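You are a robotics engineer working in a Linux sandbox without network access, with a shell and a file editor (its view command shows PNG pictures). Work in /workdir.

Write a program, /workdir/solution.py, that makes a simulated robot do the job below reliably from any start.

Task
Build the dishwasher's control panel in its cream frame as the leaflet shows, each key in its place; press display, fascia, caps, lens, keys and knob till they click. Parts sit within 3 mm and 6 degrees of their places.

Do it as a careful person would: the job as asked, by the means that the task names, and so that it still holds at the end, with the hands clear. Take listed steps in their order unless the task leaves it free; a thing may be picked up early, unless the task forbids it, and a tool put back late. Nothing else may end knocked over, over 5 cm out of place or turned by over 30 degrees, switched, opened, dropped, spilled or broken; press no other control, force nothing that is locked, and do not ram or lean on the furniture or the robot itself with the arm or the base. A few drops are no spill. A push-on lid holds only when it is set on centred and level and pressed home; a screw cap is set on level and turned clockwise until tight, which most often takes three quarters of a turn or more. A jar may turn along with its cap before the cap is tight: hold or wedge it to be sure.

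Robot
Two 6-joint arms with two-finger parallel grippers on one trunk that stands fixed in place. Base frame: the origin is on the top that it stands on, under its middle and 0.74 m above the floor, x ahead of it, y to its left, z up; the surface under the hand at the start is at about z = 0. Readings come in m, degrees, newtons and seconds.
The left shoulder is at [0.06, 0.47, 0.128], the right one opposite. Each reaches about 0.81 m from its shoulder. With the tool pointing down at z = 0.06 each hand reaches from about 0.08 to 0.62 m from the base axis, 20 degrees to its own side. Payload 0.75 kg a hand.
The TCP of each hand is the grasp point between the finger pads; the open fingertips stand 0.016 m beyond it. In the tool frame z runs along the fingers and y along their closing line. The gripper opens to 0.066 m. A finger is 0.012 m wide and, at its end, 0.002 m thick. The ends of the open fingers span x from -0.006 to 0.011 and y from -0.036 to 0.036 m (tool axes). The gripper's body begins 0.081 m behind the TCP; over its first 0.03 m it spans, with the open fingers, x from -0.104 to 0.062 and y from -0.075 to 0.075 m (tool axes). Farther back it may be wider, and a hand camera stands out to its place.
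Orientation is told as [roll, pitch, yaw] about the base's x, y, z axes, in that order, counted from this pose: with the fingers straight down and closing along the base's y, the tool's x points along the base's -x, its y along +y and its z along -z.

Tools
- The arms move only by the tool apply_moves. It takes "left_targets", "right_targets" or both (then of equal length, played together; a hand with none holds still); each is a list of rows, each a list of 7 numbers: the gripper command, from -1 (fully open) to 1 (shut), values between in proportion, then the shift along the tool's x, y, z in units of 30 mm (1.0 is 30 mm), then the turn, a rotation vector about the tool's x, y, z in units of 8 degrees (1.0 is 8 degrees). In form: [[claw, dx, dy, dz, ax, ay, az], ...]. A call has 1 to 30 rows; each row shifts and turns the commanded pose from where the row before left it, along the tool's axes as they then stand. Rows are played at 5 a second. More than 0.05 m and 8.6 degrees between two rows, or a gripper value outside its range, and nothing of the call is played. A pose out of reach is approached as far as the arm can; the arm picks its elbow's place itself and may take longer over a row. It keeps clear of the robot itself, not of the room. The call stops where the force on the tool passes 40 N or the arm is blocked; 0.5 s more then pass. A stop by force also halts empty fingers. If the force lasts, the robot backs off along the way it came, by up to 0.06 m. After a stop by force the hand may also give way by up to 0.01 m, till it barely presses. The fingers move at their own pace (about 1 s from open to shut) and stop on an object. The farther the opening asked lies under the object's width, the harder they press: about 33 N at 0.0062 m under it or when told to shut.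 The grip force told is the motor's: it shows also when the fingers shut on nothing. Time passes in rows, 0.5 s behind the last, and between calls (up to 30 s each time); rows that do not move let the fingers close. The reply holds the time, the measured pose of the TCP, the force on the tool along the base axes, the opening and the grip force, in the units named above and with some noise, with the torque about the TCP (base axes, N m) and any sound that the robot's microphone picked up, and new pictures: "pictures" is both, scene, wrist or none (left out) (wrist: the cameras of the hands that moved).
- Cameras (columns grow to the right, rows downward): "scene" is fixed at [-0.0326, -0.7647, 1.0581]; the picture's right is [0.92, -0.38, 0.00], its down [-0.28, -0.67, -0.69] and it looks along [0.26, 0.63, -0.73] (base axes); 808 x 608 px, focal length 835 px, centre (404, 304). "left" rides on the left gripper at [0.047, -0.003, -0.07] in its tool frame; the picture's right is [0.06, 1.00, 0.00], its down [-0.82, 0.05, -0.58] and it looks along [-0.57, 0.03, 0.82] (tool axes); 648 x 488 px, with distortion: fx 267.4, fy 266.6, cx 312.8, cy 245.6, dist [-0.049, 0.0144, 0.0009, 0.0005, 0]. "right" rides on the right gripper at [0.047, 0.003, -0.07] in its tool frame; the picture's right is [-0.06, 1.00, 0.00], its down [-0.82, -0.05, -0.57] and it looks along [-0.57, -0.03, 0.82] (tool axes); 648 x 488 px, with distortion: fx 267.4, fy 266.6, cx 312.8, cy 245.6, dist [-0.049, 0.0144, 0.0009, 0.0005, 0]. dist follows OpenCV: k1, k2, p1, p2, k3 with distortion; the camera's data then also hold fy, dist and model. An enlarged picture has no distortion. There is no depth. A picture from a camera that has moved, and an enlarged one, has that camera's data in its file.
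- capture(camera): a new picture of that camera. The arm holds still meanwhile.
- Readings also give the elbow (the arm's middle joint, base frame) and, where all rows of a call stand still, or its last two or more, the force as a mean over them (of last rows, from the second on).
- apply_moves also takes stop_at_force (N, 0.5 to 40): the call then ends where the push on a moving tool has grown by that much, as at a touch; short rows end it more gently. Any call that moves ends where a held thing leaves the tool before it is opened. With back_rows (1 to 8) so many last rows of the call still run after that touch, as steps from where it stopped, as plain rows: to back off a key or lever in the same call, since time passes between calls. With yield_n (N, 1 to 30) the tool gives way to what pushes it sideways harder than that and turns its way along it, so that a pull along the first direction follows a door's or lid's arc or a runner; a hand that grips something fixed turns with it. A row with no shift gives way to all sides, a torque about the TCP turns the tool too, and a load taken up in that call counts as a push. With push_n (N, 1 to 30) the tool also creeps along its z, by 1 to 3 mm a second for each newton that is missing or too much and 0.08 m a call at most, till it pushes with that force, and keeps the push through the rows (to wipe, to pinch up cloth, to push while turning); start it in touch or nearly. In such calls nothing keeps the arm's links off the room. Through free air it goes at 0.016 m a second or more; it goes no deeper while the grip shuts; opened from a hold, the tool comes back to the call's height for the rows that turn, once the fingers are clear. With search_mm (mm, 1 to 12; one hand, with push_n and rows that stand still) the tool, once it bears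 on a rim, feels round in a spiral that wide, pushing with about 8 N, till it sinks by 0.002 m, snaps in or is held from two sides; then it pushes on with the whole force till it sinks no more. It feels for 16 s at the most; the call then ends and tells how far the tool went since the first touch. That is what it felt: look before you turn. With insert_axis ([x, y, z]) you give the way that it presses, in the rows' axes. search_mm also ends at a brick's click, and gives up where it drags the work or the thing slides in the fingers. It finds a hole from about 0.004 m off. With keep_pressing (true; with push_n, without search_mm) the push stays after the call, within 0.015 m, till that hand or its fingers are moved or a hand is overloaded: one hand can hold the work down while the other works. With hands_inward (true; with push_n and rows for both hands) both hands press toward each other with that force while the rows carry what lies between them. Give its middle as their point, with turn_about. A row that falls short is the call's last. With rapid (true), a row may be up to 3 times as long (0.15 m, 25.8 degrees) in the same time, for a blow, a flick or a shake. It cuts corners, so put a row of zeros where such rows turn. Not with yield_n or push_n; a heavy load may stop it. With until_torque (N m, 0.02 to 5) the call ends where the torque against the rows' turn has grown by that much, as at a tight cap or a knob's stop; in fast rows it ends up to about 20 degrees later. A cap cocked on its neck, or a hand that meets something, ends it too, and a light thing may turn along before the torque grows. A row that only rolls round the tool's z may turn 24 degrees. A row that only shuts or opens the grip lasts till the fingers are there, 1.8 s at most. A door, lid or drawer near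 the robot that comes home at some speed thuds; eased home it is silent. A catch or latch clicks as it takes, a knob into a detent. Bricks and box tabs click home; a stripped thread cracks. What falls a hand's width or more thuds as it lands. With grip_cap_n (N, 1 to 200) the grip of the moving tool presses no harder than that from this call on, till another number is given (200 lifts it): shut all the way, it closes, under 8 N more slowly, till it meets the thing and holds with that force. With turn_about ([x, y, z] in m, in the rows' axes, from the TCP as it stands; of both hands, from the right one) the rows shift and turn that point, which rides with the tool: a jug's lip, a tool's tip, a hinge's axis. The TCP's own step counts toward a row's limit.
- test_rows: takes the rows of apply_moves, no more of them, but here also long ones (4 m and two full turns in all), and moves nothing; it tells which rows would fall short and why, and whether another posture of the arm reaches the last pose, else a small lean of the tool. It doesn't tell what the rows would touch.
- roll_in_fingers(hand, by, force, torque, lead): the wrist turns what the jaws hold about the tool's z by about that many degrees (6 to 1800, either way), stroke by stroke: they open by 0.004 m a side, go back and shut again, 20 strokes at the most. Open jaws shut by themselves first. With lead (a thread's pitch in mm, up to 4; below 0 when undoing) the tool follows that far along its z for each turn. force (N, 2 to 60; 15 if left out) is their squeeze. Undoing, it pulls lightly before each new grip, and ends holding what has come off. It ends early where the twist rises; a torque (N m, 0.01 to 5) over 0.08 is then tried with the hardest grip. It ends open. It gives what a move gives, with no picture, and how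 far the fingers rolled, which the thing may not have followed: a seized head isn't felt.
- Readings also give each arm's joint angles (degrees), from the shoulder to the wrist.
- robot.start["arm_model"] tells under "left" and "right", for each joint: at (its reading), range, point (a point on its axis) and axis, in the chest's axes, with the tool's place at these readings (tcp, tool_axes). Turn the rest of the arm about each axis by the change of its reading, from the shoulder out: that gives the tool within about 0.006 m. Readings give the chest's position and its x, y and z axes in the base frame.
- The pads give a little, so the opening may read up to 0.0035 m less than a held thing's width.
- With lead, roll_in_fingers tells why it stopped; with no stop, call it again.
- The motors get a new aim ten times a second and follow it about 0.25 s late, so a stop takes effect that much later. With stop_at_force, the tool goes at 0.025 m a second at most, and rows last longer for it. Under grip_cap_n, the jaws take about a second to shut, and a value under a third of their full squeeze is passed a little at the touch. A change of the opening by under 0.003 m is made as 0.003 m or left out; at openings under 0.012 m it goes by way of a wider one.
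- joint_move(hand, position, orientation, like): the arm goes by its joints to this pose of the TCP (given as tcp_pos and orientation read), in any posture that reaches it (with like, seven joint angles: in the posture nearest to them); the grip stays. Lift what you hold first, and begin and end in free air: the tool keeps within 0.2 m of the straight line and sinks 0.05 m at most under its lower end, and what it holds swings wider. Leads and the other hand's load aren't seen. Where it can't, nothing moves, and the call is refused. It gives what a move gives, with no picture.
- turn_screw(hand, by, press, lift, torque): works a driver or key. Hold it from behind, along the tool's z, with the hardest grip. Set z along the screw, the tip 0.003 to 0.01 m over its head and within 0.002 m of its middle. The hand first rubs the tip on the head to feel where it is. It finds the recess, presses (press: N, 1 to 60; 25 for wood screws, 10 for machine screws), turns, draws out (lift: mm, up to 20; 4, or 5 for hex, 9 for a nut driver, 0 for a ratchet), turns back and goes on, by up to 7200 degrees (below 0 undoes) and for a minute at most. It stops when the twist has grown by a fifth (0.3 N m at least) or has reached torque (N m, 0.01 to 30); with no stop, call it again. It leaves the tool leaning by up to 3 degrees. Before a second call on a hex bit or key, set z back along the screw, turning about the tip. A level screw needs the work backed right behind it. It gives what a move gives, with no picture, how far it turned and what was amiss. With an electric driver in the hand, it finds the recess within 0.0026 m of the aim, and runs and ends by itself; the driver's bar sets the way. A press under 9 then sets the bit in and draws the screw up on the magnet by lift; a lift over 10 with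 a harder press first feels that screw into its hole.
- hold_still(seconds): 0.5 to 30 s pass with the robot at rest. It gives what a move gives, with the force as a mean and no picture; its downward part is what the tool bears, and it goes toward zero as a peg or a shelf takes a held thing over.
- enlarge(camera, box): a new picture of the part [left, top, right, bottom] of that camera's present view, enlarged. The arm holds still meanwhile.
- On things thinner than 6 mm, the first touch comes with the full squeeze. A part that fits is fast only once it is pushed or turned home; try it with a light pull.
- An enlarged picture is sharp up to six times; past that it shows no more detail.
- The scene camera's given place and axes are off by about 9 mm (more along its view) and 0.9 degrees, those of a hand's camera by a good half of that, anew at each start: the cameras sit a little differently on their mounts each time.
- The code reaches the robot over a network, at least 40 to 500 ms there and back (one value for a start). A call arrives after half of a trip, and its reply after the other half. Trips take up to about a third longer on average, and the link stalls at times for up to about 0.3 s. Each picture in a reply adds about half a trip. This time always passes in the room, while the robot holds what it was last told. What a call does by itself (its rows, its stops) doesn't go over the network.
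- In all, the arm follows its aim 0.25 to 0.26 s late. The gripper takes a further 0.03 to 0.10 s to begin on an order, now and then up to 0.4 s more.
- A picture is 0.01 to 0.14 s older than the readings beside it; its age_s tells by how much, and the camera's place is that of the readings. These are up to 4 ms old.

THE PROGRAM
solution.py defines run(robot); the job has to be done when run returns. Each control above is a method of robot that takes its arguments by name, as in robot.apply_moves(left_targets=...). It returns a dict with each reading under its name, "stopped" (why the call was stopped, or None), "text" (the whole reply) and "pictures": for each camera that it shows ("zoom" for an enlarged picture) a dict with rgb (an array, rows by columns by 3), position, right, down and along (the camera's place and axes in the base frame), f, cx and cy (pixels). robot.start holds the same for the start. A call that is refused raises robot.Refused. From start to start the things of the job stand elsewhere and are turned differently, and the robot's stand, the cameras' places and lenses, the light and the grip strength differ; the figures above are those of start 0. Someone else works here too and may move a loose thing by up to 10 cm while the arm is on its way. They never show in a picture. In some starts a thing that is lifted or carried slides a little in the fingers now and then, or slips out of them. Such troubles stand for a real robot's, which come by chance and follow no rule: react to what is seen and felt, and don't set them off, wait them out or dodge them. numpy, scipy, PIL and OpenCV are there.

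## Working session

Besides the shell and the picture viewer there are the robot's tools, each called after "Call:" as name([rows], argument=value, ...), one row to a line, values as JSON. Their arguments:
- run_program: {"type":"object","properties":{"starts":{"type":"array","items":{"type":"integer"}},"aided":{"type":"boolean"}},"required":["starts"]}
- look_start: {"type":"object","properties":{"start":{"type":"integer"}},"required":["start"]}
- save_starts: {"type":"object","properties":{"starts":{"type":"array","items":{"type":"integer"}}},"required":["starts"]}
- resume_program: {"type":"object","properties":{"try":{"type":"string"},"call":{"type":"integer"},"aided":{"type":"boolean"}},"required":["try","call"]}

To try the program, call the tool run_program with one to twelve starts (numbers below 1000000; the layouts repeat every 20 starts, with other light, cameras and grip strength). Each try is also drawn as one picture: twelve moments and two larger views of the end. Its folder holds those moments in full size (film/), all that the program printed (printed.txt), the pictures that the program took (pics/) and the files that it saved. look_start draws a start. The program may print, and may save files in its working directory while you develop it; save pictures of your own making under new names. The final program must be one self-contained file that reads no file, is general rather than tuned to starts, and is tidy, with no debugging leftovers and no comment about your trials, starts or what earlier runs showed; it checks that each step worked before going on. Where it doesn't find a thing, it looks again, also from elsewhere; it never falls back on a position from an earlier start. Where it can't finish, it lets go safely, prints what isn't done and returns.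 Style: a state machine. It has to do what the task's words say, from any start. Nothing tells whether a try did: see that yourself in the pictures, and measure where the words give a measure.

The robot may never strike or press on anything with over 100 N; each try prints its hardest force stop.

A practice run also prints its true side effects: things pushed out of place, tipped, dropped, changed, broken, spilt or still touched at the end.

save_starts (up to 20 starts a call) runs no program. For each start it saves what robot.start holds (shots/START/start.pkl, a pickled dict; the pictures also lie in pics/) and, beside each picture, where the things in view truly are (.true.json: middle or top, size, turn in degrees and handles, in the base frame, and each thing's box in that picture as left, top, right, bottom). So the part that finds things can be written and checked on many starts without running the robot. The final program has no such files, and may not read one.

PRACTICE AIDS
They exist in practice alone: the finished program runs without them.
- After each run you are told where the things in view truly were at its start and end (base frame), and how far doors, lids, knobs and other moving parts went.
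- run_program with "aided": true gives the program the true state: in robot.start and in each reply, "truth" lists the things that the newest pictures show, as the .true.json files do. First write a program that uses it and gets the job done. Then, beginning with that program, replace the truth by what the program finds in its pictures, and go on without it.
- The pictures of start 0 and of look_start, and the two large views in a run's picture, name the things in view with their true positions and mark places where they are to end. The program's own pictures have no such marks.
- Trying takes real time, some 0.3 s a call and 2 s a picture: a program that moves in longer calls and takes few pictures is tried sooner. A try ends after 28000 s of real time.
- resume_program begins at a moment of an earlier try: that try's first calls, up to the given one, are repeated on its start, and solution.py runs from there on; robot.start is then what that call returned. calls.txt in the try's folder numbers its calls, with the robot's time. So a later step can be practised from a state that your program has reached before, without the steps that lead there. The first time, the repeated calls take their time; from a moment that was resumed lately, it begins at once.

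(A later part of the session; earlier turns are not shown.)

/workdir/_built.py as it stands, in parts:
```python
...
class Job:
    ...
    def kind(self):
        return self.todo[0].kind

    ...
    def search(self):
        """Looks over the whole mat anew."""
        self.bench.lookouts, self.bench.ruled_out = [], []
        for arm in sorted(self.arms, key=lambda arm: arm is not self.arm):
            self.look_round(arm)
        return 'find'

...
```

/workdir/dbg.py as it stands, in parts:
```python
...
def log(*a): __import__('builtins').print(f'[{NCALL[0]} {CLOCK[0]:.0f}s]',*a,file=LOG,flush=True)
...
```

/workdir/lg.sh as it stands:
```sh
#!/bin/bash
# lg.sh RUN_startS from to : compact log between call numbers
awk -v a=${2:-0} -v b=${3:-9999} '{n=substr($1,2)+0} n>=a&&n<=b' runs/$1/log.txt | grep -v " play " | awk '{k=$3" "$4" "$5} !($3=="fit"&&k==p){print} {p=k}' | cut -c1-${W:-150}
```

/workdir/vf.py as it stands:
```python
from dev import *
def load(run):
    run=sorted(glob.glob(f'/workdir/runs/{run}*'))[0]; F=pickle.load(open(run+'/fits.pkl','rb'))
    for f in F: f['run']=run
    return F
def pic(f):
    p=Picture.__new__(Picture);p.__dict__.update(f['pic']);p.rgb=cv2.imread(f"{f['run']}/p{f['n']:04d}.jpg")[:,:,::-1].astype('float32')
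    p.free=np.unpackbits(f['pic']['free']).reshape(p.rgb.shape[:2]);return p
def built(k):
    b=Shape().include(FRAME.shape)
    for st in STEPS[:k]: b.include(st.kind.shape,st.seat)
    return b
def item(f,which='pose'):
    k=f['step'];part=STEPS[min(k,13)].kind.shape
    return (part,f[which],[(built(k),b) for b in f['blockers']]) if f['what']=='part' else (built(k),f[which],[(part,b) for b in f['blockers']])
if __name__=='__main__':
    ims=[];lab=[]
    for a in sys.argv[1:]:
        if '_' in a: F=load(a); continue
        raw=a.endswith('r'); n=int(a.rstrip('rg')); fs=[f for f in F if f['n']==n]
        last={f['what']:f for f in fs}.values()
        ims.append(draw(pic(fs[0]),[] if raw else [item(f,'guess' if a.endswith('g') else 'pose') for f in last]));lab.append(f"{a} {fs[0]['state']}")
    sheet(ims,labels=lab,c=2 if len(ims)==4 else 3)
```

View /workdir/v/a.png

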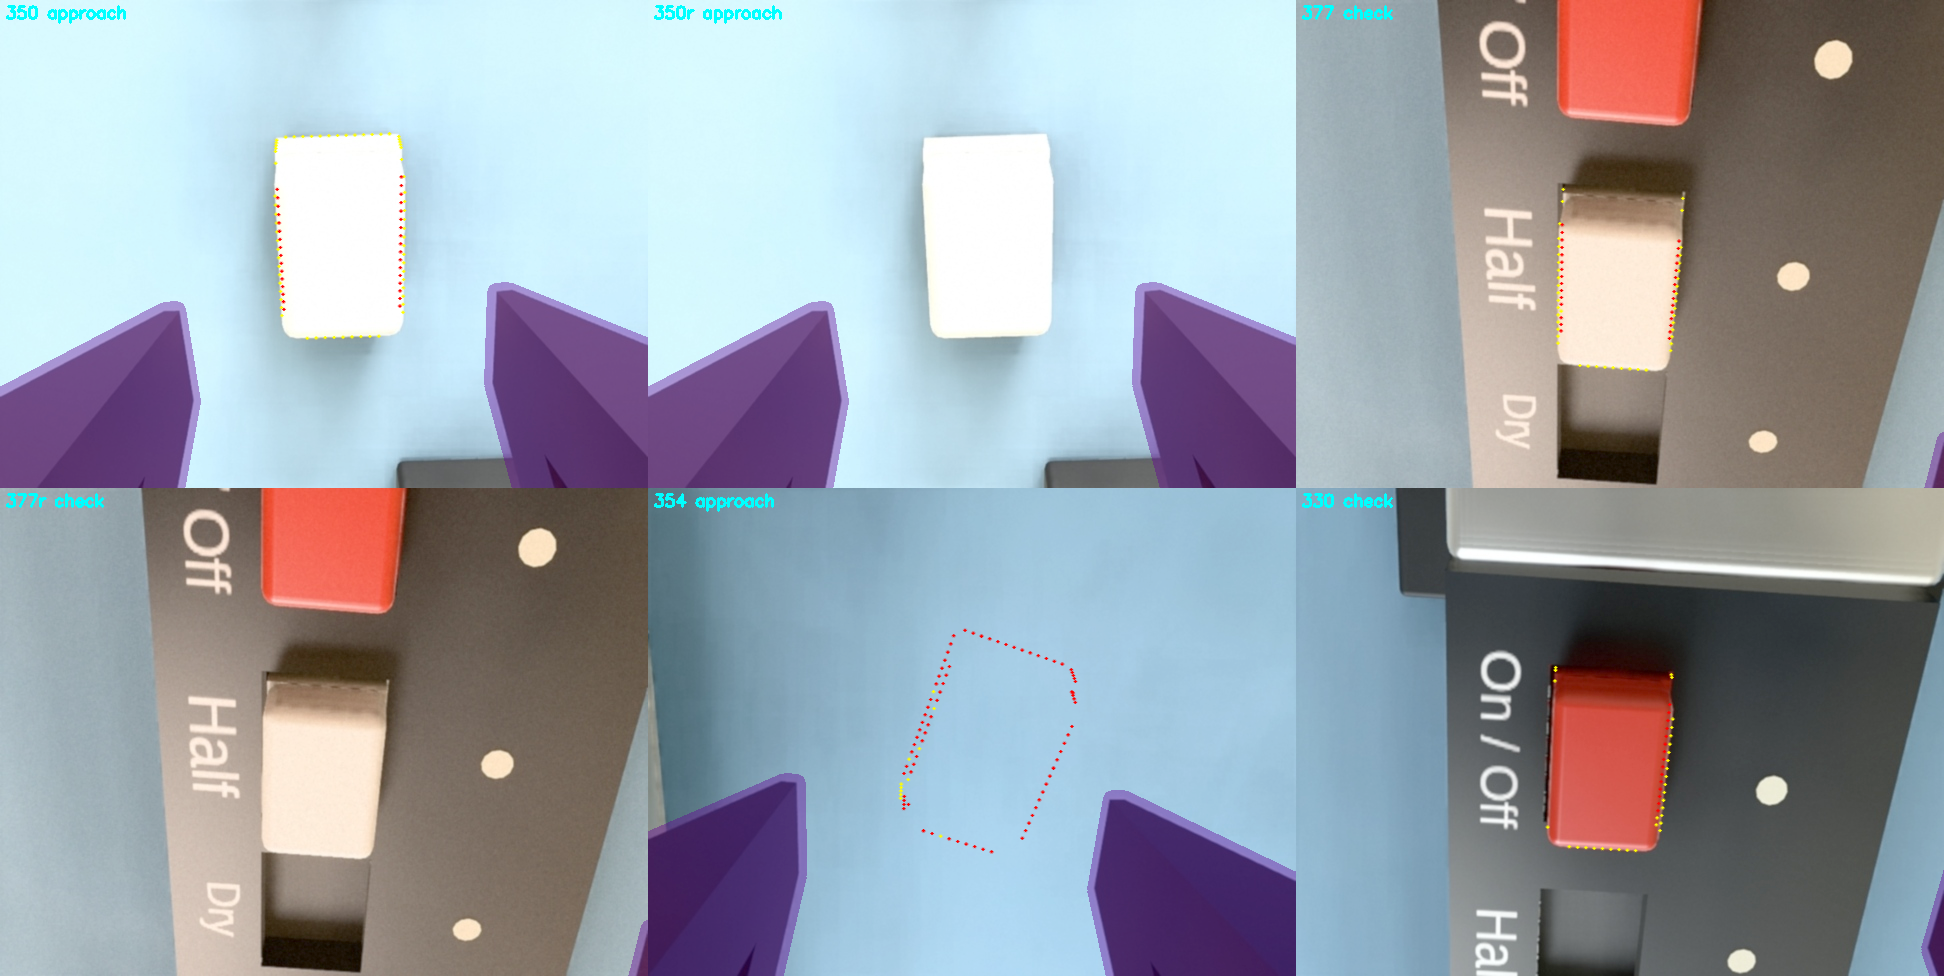

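```bash
cd /workdir && awk '{n=substr($1,2)+0} n>=128&&n<=200' runs/021_start22/log.txt | cut -c1-170 | grep -v "fit built" | awk '{k=$3" "$4" "$5} !($3=="fit"&&k==p){print} {p=k}'
```

```text
[128 217s]    TRUE -1.0 0.0 foot 20.5 top 32.5 yaw -0.0 tilt 1
[129 217s]    TRUE -1.0 0.0 foot 20.5 top 33.5 yaw -0.0 tilt 1
[129 217s]    fit part p129 n=139 share=0.56 moved [-0.3  -0.09 -0.29  0.09 -0.27  0.15] strain 2.0
[129 217s]    EST [-6.18  0.21 20.86 -0.24  1.34  0.07] held [-3.53  0.04 -2.35 -0.03  0.57  0.18]
[130 220s]    play 5  [-0.36  2.14 13.16  0.27 -0.15  0.14] F [-0.1 -0.2  1.2] open 21
[131 220s]    TRUE 4.0 2.0 foot 11.5 top 23.5 yaw -0.0 tilt 1
[132 220s]    TRUE 4.0 2.0 foot 11.5 top 23.5 yaw -0.0 tilt 1
[132 220s]    fit part p132 n=130 share=0.65 moved [ 0.02 -0.04 -0.01 -0.03 -0.08  0.03] strain 0.4
[132 220s]    EST [-0.33  2.01 12.24  0.2  -0.17  0.2 ] held [-3.51  0.   -2.36 -0.06  0.49  0.21]
[133 221s]    play 4  [ 0.54 -0.25  7.13 -0.01 -0.18 -0.02] F [-3.1  8.2 -1.4] open 21
[133 221s] INSERT display left
[134 223s]    play 6  [ 0.22  0.19  2.74  0.09 -0.18 -0.13] F [-3.   9.3 -1.3] open 21
[135 229s]    play 26  [ 0.19  0.63  1.81 -0.01  0.12 -0.03] F [-0.9 -0.7  4.1] open 21
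[136 231s]    play 4  [ 0.68  0.56  1.86  0.1  -0.08  0.07] F [ 2.1 -4.5  5.4] open 21
[137 231s]    play 1  [ 0.98  0.86  2.26  0.1  -0.08  0.07] F [-3.2  7.5 -1.7] open 21
[138 233s]    play 2  [ 1.43  0.61  2.63 -0.   -0.18  0.07] F [-0.7  4.2 -0.5] open 27
[139 234s]    play 5  [ 5.78  0.86 14.85  0.06 -0.57 -0.19] F [ 3.5 -6.5  1.6] open 27
[139 234s] CHECK display left
[141 236s]    TRUE 6.0 1.0 foot 0.5 top 15.5 yaw -0.0 tilt 5
[142 236s]    TRUE 6.0 1.0 foot 0.5 top 15.5 yaw -0.0 tilt 5
[142 236s]    fit part p142 n=152 share=0.93 moved [-1.72  0.22  3.69  0.14 -1.58  0.23] strain 2.7
[142 236s] PRESS display left
[143 238s]    play 4  [-0.51 -0.44 16.79  0.02 -0.02  0.08] F [ 1.8 -2.5 -0.9] open 0
[144 239s]    play 4  [ 0.49  0.17 10.55  0.12 -0.22  0.07] F [-1.7  2.8 -0.4] open 0
[145 241s]    play 6  [-0.33 -0.21  2.45  0.01 -0.23 -0.06] F [-3.1  4.4  2.6] open 0
[146 242s]    play 3  [-0.23 -0.21  2.35  0.01 -0.23 -0.06] F [-1.1  0.8  9.5] open 0
[146 242s]    FELT 2.3
[147 244s]    play 5  [-0.13 -0.15  2.15  0.11 -0.23 -0.16] F [-0.1 -0.9 20.6] open 0
[148 245s]    play 5  [-0.17 -0.1   2.07  0.01 -0.13 -0.16] F [-0.5  1.7 25.2] open 0
[149 247s]    play 5  [-0.17 -0.1   2.07  0.01 -0.13 -0.16] F [ 0.2 -1.5 31.7] open 0
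[150 248s]    play 5  [-0.07 -0.1   1.97  0.01 -0.13 -0.16] F [-2.7  4.2 35.5] open 0
[151 250s]    SAYS stopped in row 5 (left hand): the force on the tool passed its limit at 43 N ; 
[151 250s]    play 5  [ 0.08  0.58  2.65  0.01 -0.23 -0.06] F [-1.9  5.5 -1.1] open 0
[152 252s]    play 7  [-0.8  -0.49 14.87 -0.08  0.37  0.08] F [-0.1  0.7 -1.2] open 0
[152 252s] PRINT display: it did not click
[152 252s] CHECK display left
[154 253s]    TRUE 6.0 0.0 foot 0.5 top 15.5 yaw -0.0 tilt 5
[155 253s]    TRUE 6.0 0.0 foot 0.5 top 15.5 yaw -0.0 tilt 5
[155 253s]    fit part p155 n=152 share=0.96 moved [-1.78  0.24  3.38  0.19 -1.4   0.31] strain 2.7
[155 253s] PRESS display left
[156 255s]    play 4  [-0.78  0.82 15.16 -0.02 -0.06  0.18] F [-1.5  5.6 -2.2] open 0
[157 256s]    play 4  [ 0.95  0.06 12.    0.08 -0.36 -0.03] F [-3.2  6.5 -0.8] open 0
[158 258s]    play 4  [-0.15  0.05  7.18  0.08  0.04 -0.03] F [-2.3  3.7 -1.2] open 0
[159 260s]    play 5  [ 0.54  0.26  2.74 -0.02 -0.16  0.05] F [-0.7  2.6  4.7] open 0
[160 261s]    play 3  [ 0.64  0.16  2.54 -0.02 -0.16  0.05] F [ 0.3 -1.2 10.6] open 0
[160 261s]    FELT 2.5
[161 262s]    play 5  [ 0.63  0.16  2.34 -0.02 -0.16  0.05] F [-3.1  7.4 16. ] open 0
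[162 264s]    play 5  [ 0.69  0.16  2.26 -0.02 -0.06  0.05] F [-0.6 -2.6 26.4] open 0
[163 266s]    play 5  [ 0.73  0.31  1.74  0.08 -0.16  0.05] F [ 2.6 -3.8 34.8] open 0
[164 267s]    play 5  [ 0.69  0.31  1.66  0.08 -0.06  0.05] F [-3.1  7.4 34.7] open 0
[165 268s]    SAYS stopped in row 4 (left hand): the force on the tool passed its limit at 40 N ; 
[165 268s]    play 5  [ 0.83 -0.03  2.94 -0.02 -0.16  0.05] F [-2.3  5.3  0.2] open 0
[166 270s]    play 7  [-0.28  0.2  15.04  0.08  0.34 -0.  ] F [ 3.2 -8.2  1. ] open 0
[166 270s] PRINT display: it did not click
[166 270s] APPROACH display left
[170 280s]    LOST [23.  3. 17.] yaw 0 tilt 5
[170 280s]    fit part p170 n=152 share=0.49 moved [ 0.    0.5   1.09  3.84 -0.29 -0.24] strain 1.4
[170 280s]    colour 0.83 0.12
[170 280s] GRASP display right
[176 289s] PRINT display: something is in the way of the fingers
[176 289s] RECOVER display right
[176 289s] LOOK_NEAR display right
[178 291s] PRINT display: something is in the way of the hand
[178 291s] RECOVER display right
[178 291s] LOOK_NEAR display right
[180 294s] PRINT display: something is in the way of the hand
[180 294s] RECOVER display right
[180 294s] LOOK_NEAR display right
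[182 296s] PRINT display: something is in the way of the hand
[182 296s] RECOVER display right
[182 296s] LOOK_NEAR display right
[183 298s]    MISS 19 [ -5.54  -4.26 -17.72]
[185 300s]    LOST [24.  1. 17.] yaw -2 tilt 5
[189 304s]    colour 0.95 0.01
[189 304s]    HUNT (array([23.21,  1.4 , 17.3 ]), 'yaw -2 tilt 4') 2s
[189 304s] APPROACH display right
[191 310s]    fit part p191 n=173 share=0.84 moved [-0.    0.31  0.42  1.59 -1.52  0.02] strain 0.8
[191 310s]    colour 0.74 0.01
[191 310s] GRASP display right
[194 315s] BRING display right
[196 317s]    TRUE 3.0 62.0 foot 25.5 top 37.5 yaw -0.0 tilt 2
[197 317s]    TRUE 3.0 62.0 foot 25.5 top 37.5 yaw -0.0 tilt 2
[197 317s]    fit part p197 n=141 share=0.85 moved [-0.5   0.09 -1.61 -0.58 -1.19  0.15] strain 1.9
[197 317s]    EST [ 0.07 62.18 24.71 -0.7  -1.43  0.17] held [ 0.1   0.09 -1.22 -0.82 -1.28  0.16]
[198 320s] ALIGN display right
[199 320s]    TRUE 3.0 -2.0 foot 24.5 top 38.5 yaw -0.0 tilt 2
[200 320s]    TRUE 3.0 -2.0 foot 25.5 top 38.5 yaw -0.0 tilt 2
[200 320s]    fit part p200 n=142 share=0.77 moved [-0.01 -0.06 -0.   -0.25 -0.09  0.01] strain 0.4
[200 320s]    EST [-0.44 -1.47 24.86 -0.24 -0.22  0.24] held [ 0.09  0.03 -1.23 -1.07 -1.37  0.16]
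```

```bash
cd /workdir && ./lg.sh 021_start22 115 129; python3 vf.py 021_start22 126 126r 129 132 142 170
```

```text
[115 195s] ADVANCE light guide left
[115 195s] FIND display left
[115 195s] APPROACH display left
[118 203s]    LOST [-235.   45.    6.] yaw 0 tilt 0
[118 203s]    fit part p118 n=173 share=0.95 moved [-0.19 -0.27  0.39  0.01 -0.09  0.52] strain 0.4
[118 203s]    colour 0.91 0.00
[118 203s] GRASP display left
[120 207s]    MAT seen 0.4 felt 0.7 [-2.6  2.9  8.9]
[123 211s] BRING display left
[125 215s]    TRUE -19.0 62.0 foot 30.5 top 41.5 yaw -0.0 tilt 1
[126 215s]    TRUE -19.0 62.0 foot 30.5 top 41.5 yaw -0.0 tilt 1
[126 215s]    fit part p126 n=140 share=1.00 moved [ 0.33  0.04 -0.3   0.06 -0.16  0.16] strain 0.8
[126 215s]    fit built p125 n=435 share=0.95 moved [-0.16 -0.26 -0.55  0.14 -0.03 -0.06] strain 1.4
[126 215s]    EST [-19.19  62.38  30.58   0.33   0.38   0.18] held [ 1.38  0.04  0.07  0.05 -0.39  0.16]
[127 217s] ALIGN display left
[128 217s]    TRUE -1.0 0.0 foot 20.5 top 32.5 yaw -0.0 tilt 1
[129 217s]    TRUE -1.0 0.0 foot 20.5 top 33.5 yaw -0.0 tilt 1
[129 217s]    fit part p129 n=139 share=0.56 moved [-0.3  -0.09 -0.29  0.09 -0.27  0.15] strain 2.0
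[129 217s]    fit built p128 n=573 share=0.94 moved [-0.15  0.07 -0.65 -0.06 -0.01  0.05] strain 1.3
[129 217s]    EST [-6.18  0.21 20.86 -0.24  1.34  0.07] held [-3.53  0.04 -2.35 -0.03  0.57  0.18]
```

View /workdir/v/a.png

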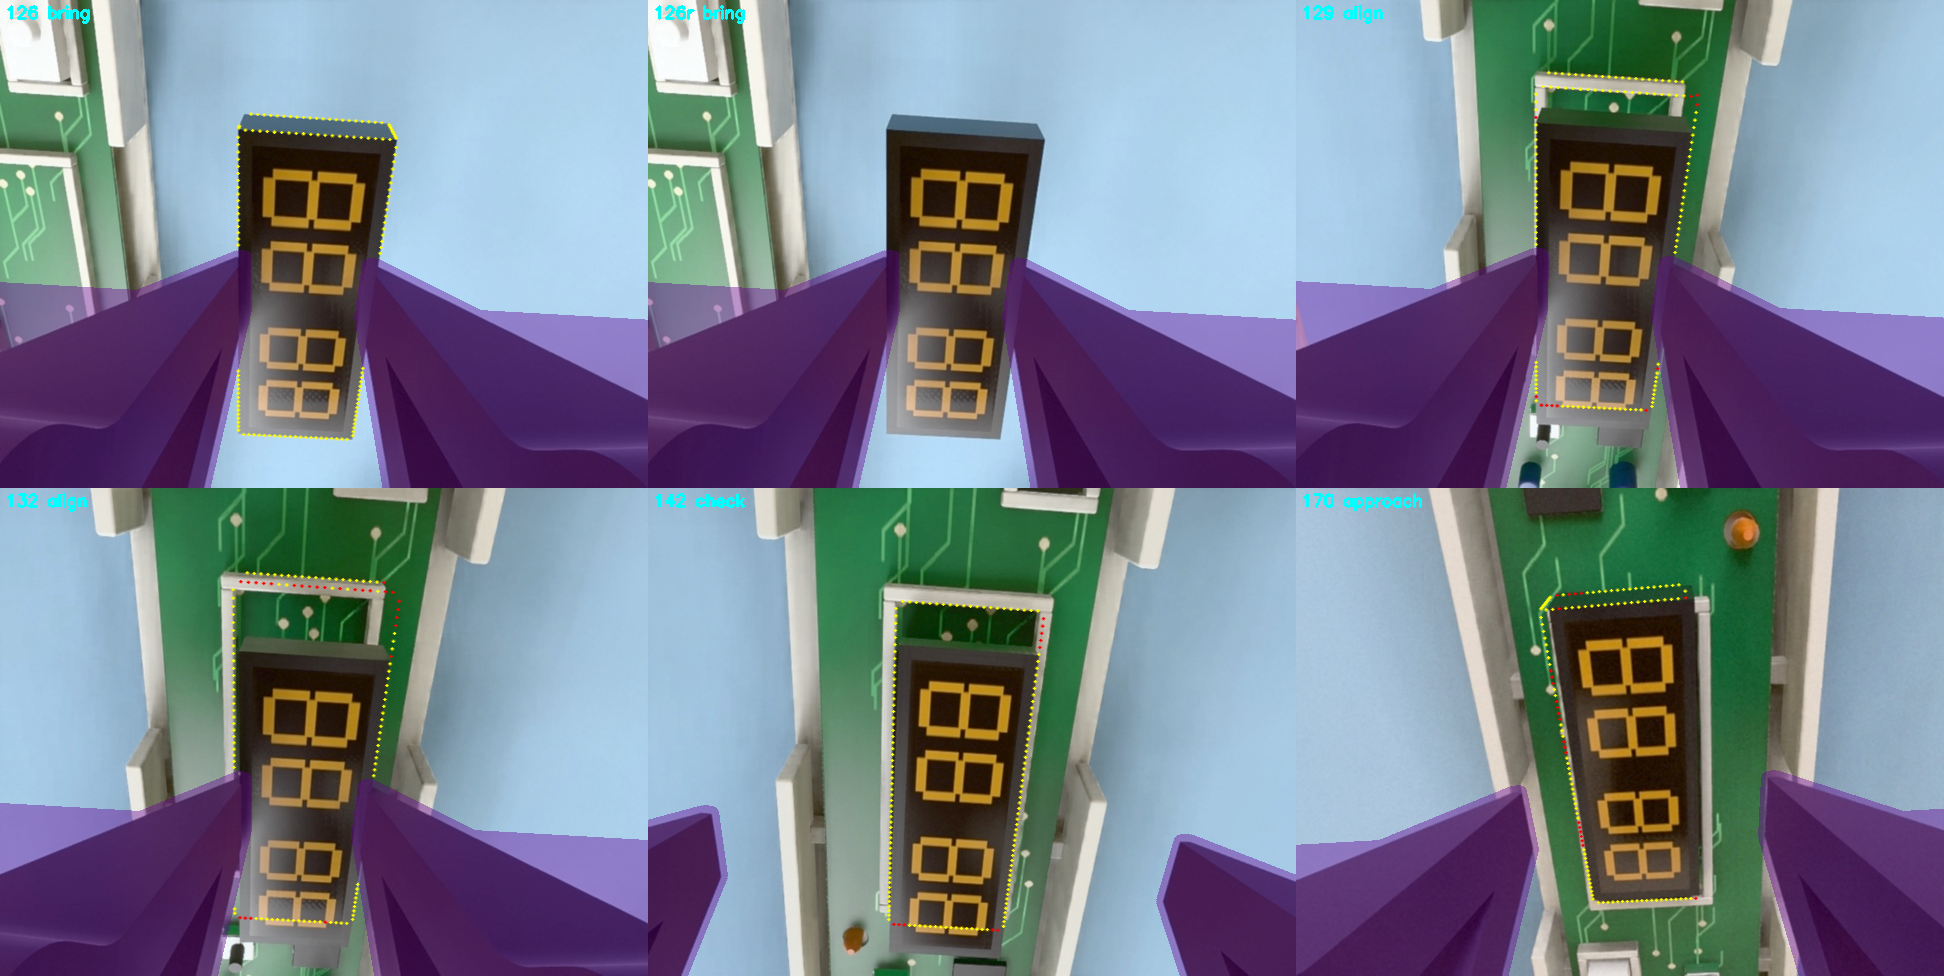

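```bash
cd /workdir && grep -E "p129|p132" runs/021_start22/log.txt | cut -c1-150; cat st.py; python3 st.py 021 | tail -40
```

```text
[129 217s]    fit part p129 n=139 share=0.56 moved [-0.3  -0.09 -0.29  0.09 -0.27  0.15] strain 2.0
[129 217s]    fit part p129 n=130 share=0.88 moved [-0.27  0.05 -1.85 -0.07  2.59 -0.05] strain 1.1
[129 217s]    fit part p129 n=129 share=0.76 moved [-0.14 -0.27  0.71 -0.22  0.31 -0.51] strain 0.9
[129 217s]    fit part p129 n=131 share=0.92 moved [-0.12  0.02 -0.01 -0.08  0.94  0.02] strain 0.3
[129 217s]    fit part p129 n=132 share=0.92 moved [-4.93  0.01 -2.39 -0.08  0.96  0.02] strain 1.2
[132 220s]    fit part p132 n=130 share=0.65 moved [ 0.02 -0.04 -0.01 -0.03 -0.08  0.03] strain 0.4
[132 220s]    fit part p132 n=127 share=0.69 moved [-0.33 -0.52  1.2   0.03  1.68 -0.38] strain 1.2
[132 220s]    fit part p132 n=127 share=0.72 moved [ 0.48 -0.61 -0.75  0.04 -0.92  0.03] strain 1.1
[132 220s]    fit part p132 n=126 share=0.77 moved [-0.04 -0.58  0.41  0.32  0.55 -0.21] strain 1.1
[132 220s]    fit part p132 n=126 share=0.75 moved [-4.39 -0.58  3.27  0.23 -1.18 -0.05] strain 1.7
import sys,re,glob,numpy as np,collections
np.set_printoptions(precision=1,suppress=True,linewidth=200,floatmode='fixed')
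H={'circuit board':40,'light guide':12,'display':11.2,'fascia':20.2,'cap':17,'lens':9,'key':14,'dial ring':6.4,'knob':18}
D=collections.defaultdict(list);E=collections.defaultdict(list);M=collections.defaultdict(list)
num=lambda s:[float(x) for x in re.findall(r'-?\d+\.?\d*',s)]
for d in [d for a in sys.argv[1:] for d in sorted(glob.glob(f'runs/{a}*'))]:
    T=None;last=None;fin=None;kind=None
    for l in open(d+'/log.txt'):
        m=re.match(r'\[(\d+) (\d+)s\] +(\w+)(.*)',l)
        if not m: continue
        n,t,k,rest=m.groups(); rest=rest.strip()
        if k=='FIND':
            if fin is not None and state in('CHECK','ADVANCE'): E[kind].append(fin)
            nm=rest.rsplit(' ',1)[0]; kind=next((h for h in H if nm.endswith(h)),None); fin=None
        if k=='TRUE' and kind: v=num(rest); T=np.array([v[0],v[1],(v[2]+v[3]-H[kind])/2,v[4]]); fin=T
        elif k=='fit' and 'part' in rest: sh=float(re.search(r'share=(\S+)',rest).group(1))
        elif k=='EST' and T is not None: v=num(rest); last=np.r_[np.array(v[:3])-T[:3],v[6:9],v[10],sh]
        elif k=='MAT': M[kind].append(num(rest)[:2])
        elif k=='INSERT' and last is not None: D[kind].append(last); last=None
        if k.isupper() and k not in('TRUE','EST','MAT','SAYS','PRINT','LOST','HUNT','MISS','DROP','FELT'): state=k
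print('kind: est-true uvz, held xyz pitch, share | sd | final true uvz yaw | sd | mat seen felt')
for k in H:
    if D[k]: a=np.array(D[k]); e=np.array(E[k] or [[9]*4]); print(k[:7].ljust(7),len(a),a.mean(0),a.std(0)[:3],'|',e.mean(0),e.std(0),np.mean(M[k],0) if M[k] else '')
kind: est-true uvz, held xyz pitch, share | sd | final true uvz yaw | sd | mat seen felt
circuit 8 [-0.2  0.2  0.2 -0.2  0.0 -0.1  0.1  1.0] [0.5 0.2 0.2] | [0.0 0.0 0.0 0.0] [0.0 0.7 0.0 0.0] 
light g 10 [-0.6  0.2  1.1 -0.6  0.0  0.1  0.5  1.0] [1.2 0.3 0.7] | [0.2 0.2 0.0 0.0] [0.8 0.4 0.0 0.0] [0.8 0.9]
display 9 [-1.0  0.3  0.1 -0.6  0.0 -0.9 -0.1  0.9] [1.6 0.4 0.6] | [ 0.2  0.4  1.4 -0.1] [0.4 0.5 0.0 0.3] [0.4 0.8]
fascia  10 [-0.2 -0.2 -0.6  0.2  0.0 -0.6 -0.5  0.9] [0.8 0.5 0.6] | [0.1 0.0 1.4 0.0] [0.3 0.7 0.0 0.0] 
cap     17 [ 0.0  0.0  0.8  0.1 -0.0  0.2  0.0  1.0] [0.9 0.7 0.3] | [-0.1  0.1  1.0  0.2] [0.7 0.5 0.0 0.5] [0.6 1.4]
lens    8 [-0.1  0.0 -0.2  0.3  0.0 -0.3 -0.1  1.0] [0.3 0.5 0.2] | [0.1 0.0 1.0 0.0] [0.3 0.5 0.0 0.0] [1.0 1.4]
key     39 [-0.0  0.0  0.8 -0.1  0.0 -0.6  0.3  1.0] [1.0 0.4 2.3] | [ 0.1  0.1  2.0 -0.0] [0.6 0.5 3.0 0.5] [0.7 1.3]
dial ri 7 [ 0.4 -0.0  0.1  0.2 -0.0  0.3  0.2  1.0] [0.8 0.6 0.3] | [-0.6 -0.1 -0.4  0.0] [0.5 0.3 0.0 0.5] [0.0 1.1]
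knob    9 [-0.9  0.0 -0.4  0.2 -0.0 -0.2 -0.1  0.9] [0.6 0.2 0.3] | [9.0 9.0 9.0 9.0] [0.0 0.0 0.0 0.0] [0.7 1.2]
```

```bash
cd /workdir && cat > st3.py <<'E'
import sys,re,glob,numpy as np,collections
np.set_printoptions(precision=1,suppress=True,linewidth=200,floatmode='fixed')
H={'circuit board':40,'light guide':12,'display':11.2,'fascia':20.2,'cap':17,'lens':9,'key':14,'dial ring':6.4,'knob':18}
num=lambda s:[float(x) for x in re.findall(r'-?\d+\.?\d*',s)]
N=collections.Counter()
for d in [d for a in sys.argv[1:] for d in sorted(glob.glob(f'runs/{a}*'))]:
    T=None;prev=None;kind=None;sh=[]
    for l in open(d+'/log.txt'):
        m=re.match(r'\[(\d+) (\d+)s\] +(\w+)(.*)',l)
        if not m: continue
        n,t,k,rest=m.groups(); rest=rest.strip()
        if k=='FIND': nm=rest.rsplit(' ',1)[0]; kind=next((h for h in H if nm.endswith(h)),None)
        if k=='GRASP': prev=np.zeros(6)
        if k=='TRUE' and kind: v=num(rest); T=np.array([v[0],v[1],(v[2]+v[3]-H[kind])/2,v[4]]); sh=[]
        elif k=='fit' and 'part' in rest: sh.append(float(re.search(r'share=(\S+)',rest).group(1)))
        elif k=='EST' and T is not None and prev is not None:
            v=np.array(num(rest)); h=v[6:]; dh=h-prev; prev=h; N[state]+=1; N[state+' search']+=len(sh)>1; err=v[:3]-T[:3]
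            if np.abs(dh[[0,2]]).max()>(1.5 if state=='ALIGN' else 3) or abs(dh[4])>2.5 or abs(err[0])>2: print(d[5:].ljust(12),n,state,kind[:7].ljust(7),'dh',dh[[0,2,4]],'err',err,sh)
        if k.isupper() and k not in('TRUE','EST','MAT','SAYS','PRINT','LOST','HUNT','MISS','DROP','FELT'): state=k
print(N)
E
python3 st3.py 019 020 021
```

```text
021_start20  195 BRING fascia  dh [ 0.6  0.2 -0.1] err [-3.1 -0.5  0.7] [0.93]
021_start20  197 ALIGN fascia  dh [0.0 0.0 0.0] err [-3.0 -0.4 -0.0] [0.88]
021_start20  199 ALIGN fascia  dh [ 1.0  0.2 -5.8] err [-0.2 -1.0  0.3] [0.32, 0.92, 0.92, 0.92, 0.92]
021_start20  435 BRING key     dh [ 0.6 -5.1  0.5] err [-0.3  0.5  0.6] [0.6, 0.93, 0.84, 0.91, 0.94]
021_start20  483 BRING key     dh [ 0.6 -0.7 -0.1] err [27.3 73.2 14.4] [0.93]
021_start20  486 ALIGN key     dh [ 0.1 -0.2  0.0] err [25.5 -0.7 29.3] [0.95]
021_start20  536 BRING key     dh [-0.2 -0.3 -0.2] err [57.0 76.0 25.8] [0.95]
021_start21  432 ALIGN key     dh [-0.1  0.1  0.1] err [ 2.7  0.6 14.6] [0.96]
021_start21  448 BRING key     dh [-1.1 -0.8 -0.2] err [48.5 73.8 16.1] [0.92]
021_start21  451 ALIGN key     dh [ 0.0 -0.0 -0.1] err [25.9 -2.0 20.4] [0.95]
021_start22  129 ALIGN display dh [-4.9 -2.4  1.0] err [-5.2  0.2 -0.5] [0.56, 0.88, 0.76, 0.92, 0.92]
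021_start22  132 ALIGN display dh [ 0.0 -0.0 -0.1] err [-4.3  0.0  0.3] [0.65, 0.69, 0.72, 0.77, 0.75]
021_start22  197 BRING display dh [ 0.1 -1.2 -1.3] err [-2.9  0.2 -1.2] [0.85]
021_start22  200 ALIGN display dh [-0.0 -0.0 -0.1] err [-3.4  0.5 -1.5] [0.77, 0.75, 0.81, 0.82, 0.81]
021_start22  203 ALIGN display dh [ 0.0  0.1 -0.1] err [-3.2  0.5 -1.4] [0.8, 0.81, 0.82, 0.77, 0.79]
021_start22  494 BRING key     dh [ 0.1  0.1 -0.1] err [26.7 75.3 17.2] [0.95]
021_start22  497 ALIGN key     dh [ 0.0 -0.1 -0.1] err [26.5  0.1 21.5] [0.95]
021_start22  528 BRING key     dh [-0.1 -0.0 -0.1] err [37.0 74.4 18.1] [1.0]
021_start22  531 ALIGN key     dh [ 0.0 -0.1  0.1] err [27.3  0.6 22.4] [1.0]
021_start22  564 ALIGN key     dh [-4.7 -2.5  9.7] err [-6.6  0.4 -2.0] [0.77, 0.95, 0.97, 0.95, 0.89]
021_start22  567 ALIGN key     dh [0.1 0.0 0.1] err [-4.6  0.2 -3.3] [0.72, 0.88, 0.86, 0.85, 0.62]
021_start24  137 ALIGN display dh [-2.1  0.3  0.3] err [-1.0  0.2  0.4] [0.84, 0.95, 0.83, 0.78, 0.95]
021_start24  424 BRING key     dh [-1.0  0.4  0.1] err [37.4 72.5 17.0] [0.97]
021_start24  427 ALIGN key     dh [ 0.0  0.0 -0.1] err [28.0  0.6 23.4] [1.0]
021_start24  461 BRING key     dh [-0.3  0.7  0.2] err [46.4 74.5 20.0] [0.97]
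021_start24  464 ALIGN key     dh [-0.0 -0.1 -0.1] err [27.4 -0.7 19.8] [0.97]
021_start25  90 ALIGN light g dh [-1.0  5.9  6.5] err [-0.1 -0.1  6.4] [0.75, 0.79, 0.92, 0.9, 0.92]
021_start25  92 ALIGN light g dh [-1.1 -3.4 -2.5] err [-1.8  0.5  2.9] [0.54, 0.72, 1.0, 1.0, 1.0]
021_start25  104 BRING light g dh [ 0.1 -0.5 -0.8] err [-3.0 -0.2  1.9] [0.97]
021_start25  106 ALIGN light g dh [-0.7 -0.1 -1.1] err [-3.3 -0.5  1.9] [0.84, 0.99, 1.0, 0.98, 0.99]
021_start25  108 ALIGN light g dh [ 0.1 -0.3 -0.4] err [-3.6 -0.5  2.0] [0.97]
021_start25  449 BRING key     dh [ 0.9 -4.4  1.6] err [28.8 72.9  5.1] [0.59, 0.95, 0.95, 1.0, 0.98]
021_start25  452 ALIGN key     dh [-0.0  0.3 -1.1] err [26.6  0.9 29.1] [0.93]
021_start25  505 BRING key     dh [-0.3 -1.3  2.0] err [27.8 72.1 10.7] [0.71, 0.95, 0.97, 0.95, 0.93]
021_start25  508 ALIGN key     dh [ 0.0  0.1 -0.8] err [26.2 -2.1 31.4] [0.93]
021_start26  418 BRING key     dh [-0.0 -0.5  0.3] err [50.7 76.3 18.2] [0.92]
021_start26  501 BRING key     dh [-1.6 -0.3  0.0] err [55.4 73.8 22.5] [1.0]
021_start26  504 ALIGN key     dh [-0.0 -0.1 -0.1] err [23.8  0.1 24.2] [1.0]
021_start27  426 BRING key     dh [ 0.5 -0.2 -0.3] err [25.5 72.0 11.3] [0.97]
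021_start27  429 ALIGN key     dh [-0.0  0.0 -0.0] err [25.2  0.5 30.3] [1.0]
021_start27  478 BRING key     dh [ 0.2 -0.3  0.1] err [26.0 72.6 14.2] [0.97]
021_start27  481 ALIGN key     dh [-0.1  0.1 -0.0] err [28.1  0.1 31.3] [1.0]
021_start28  158 BRING fascia  dh [-0.5 -6.1  0.7] err [ 0.1 -0.3 -1.9] [0.47, 0.95, 0.95, 0.95, 0.95]
021_start28  438 BRING key     dh [ 1.1  0.9 -0.0] err [27.5 74.0 10.9] [0.95]
021_start28  441 ALIGN key     dh [ 0.0 -0.0 -0.0] err [25.2 -1.3 28.6] [0.92]
021_start28  492 BRING key     dh [ 1.7  2.5 -0.4] err [27.9 73.8 12.7] [1.0]
021_start28  495 ALIGN key     dh [-0.0  0.0 -0.0] err [26.6  2.5 29.1] [1.0]
Counter({'ALIGN': 268, 'BRING': 141, 'ALIGN search': 23, 'BRING search': 16})
```

```bash
cd /workdir && ./lg.sh 021_start25 76 110 | grep -v "fit built"; python3 vf.py 021_start25 88 90 92 104 106 106r
```

```text
[76 150s] ADVANCE circuit board left
[76 150s] FIND light guide left
[76 150s] APPROACH light guide left
[79 165s]    LOST [-345.   45.    6.] yaw 0 tilt 0
[79 165s]    fit part p79 n=142 share=1.00 moved [-0.25 -0.33  0.09  0.    0.05 -0.95] strain 0.4
[79 165s]    colour 1.00 0.00
[79 165s] GRASP light guide left
[81 169s]    MAT seen 0.1 felt 0.1 [-3.8  0.6  8.6]
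[86 178s] BRING light guide left
[88 182s]    TRUE 0.0 51.0 foot 27.5 top 39.5 yaw -0.0 tilt 1
[88 182s]    fit part p88 n=114 share=1.00 moved [ 0.01  0.03  0.08 -0.01  0.01  0.11] strain 0.3
[88 182s]    EST [ 1.13 51.   28.32  0.17  0.54  0.32] held [-0.06  0.03  0.17 -0.02 -0.08  0.11]
[89 185s] ALIGN light guide left
[90 185s]    TRUE -2.0 0.0 foot 24.5 top 36.5 yaw -0.0 tilt 0
[90 185s]    fit part p90 n=114 share=0.75 moved [-0.04  0.09  0.03 -0.04 -0.03 -0.12] strain 0.9
[90 185s]    EST [-2.09 -0.1  30.9  -0.15  6.81  0.05] held [-1.09  0.03  6.06  0.01  6.41  0.11]
[92 188s]    TRUE -1.0 2.0 foot 3.5 top 21.5 yaw -0.0 tilt 4
[92 188s]    fit part p92 n=90 share=0.54 moved [-4.54 -0.01 -0.04 -0.03 -2.56  0.08] strain 3.9
[92 188s]    EST [-2.84  2.47  9.36  0.64 -2.96  0.53] held [-2.14  0.02  2.66  0.05  3.88  0.24]
[97 197s] INSERT light guide left
[102 215s] PRINT light guide: it did not go in
[102 215s] RECOVER light guide left
[102 215s] BRING light guide left
[104 217s]    TRUE 4.0 51.0 foot 24.5 top 38.5 yaw -0.0 tilt 1
[104 217s]    fit part p104 n=113 share=0.97 moved [ 0.18  0.02 -0.45 -0.03 -0.79 -0.08] strain 1.0
[104 217s]    EST [ 1.05 50.79 27.38  0.05 -0.87 -0.25] held [-2.    0.04  2.2   0.02  3.09  0.17]
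[105 220s] ALIGN light guide left
[106 220s]    TRUE 2.0 -1.0 foot 25.5 top 38.5 yaw -0.0 tilt 1
[106 220s]    fit part p106 n=113 share=0.84 moved [ 0.19  0.   -0.12  0.01 -0.14 -0.02] strain 0.6
[106 220s]    EST [-1.33 -1.5  27.93  0.13 -1.22 -0.29] held [-2.66  0.04  2.09  0.05  1.94  0.15]
[108 223s]    TRUE 4.0 1.0 foot 6.5 top 19.5 yaw -0.0 tilt 1
[108 223s]    fit part p108 n=115 share=0.97 moved [ 0.06  0.02 -0.26 -0.21 -0.44  0.  ] strain 0.6
[108 223s]    EST [ 0.39  0.53  8.98 -0.17 -0.5   0.37] held [-2.61  0.06  1.82 -0.16  1.5   0.16]
[110 227s] INSERT light guide left
```

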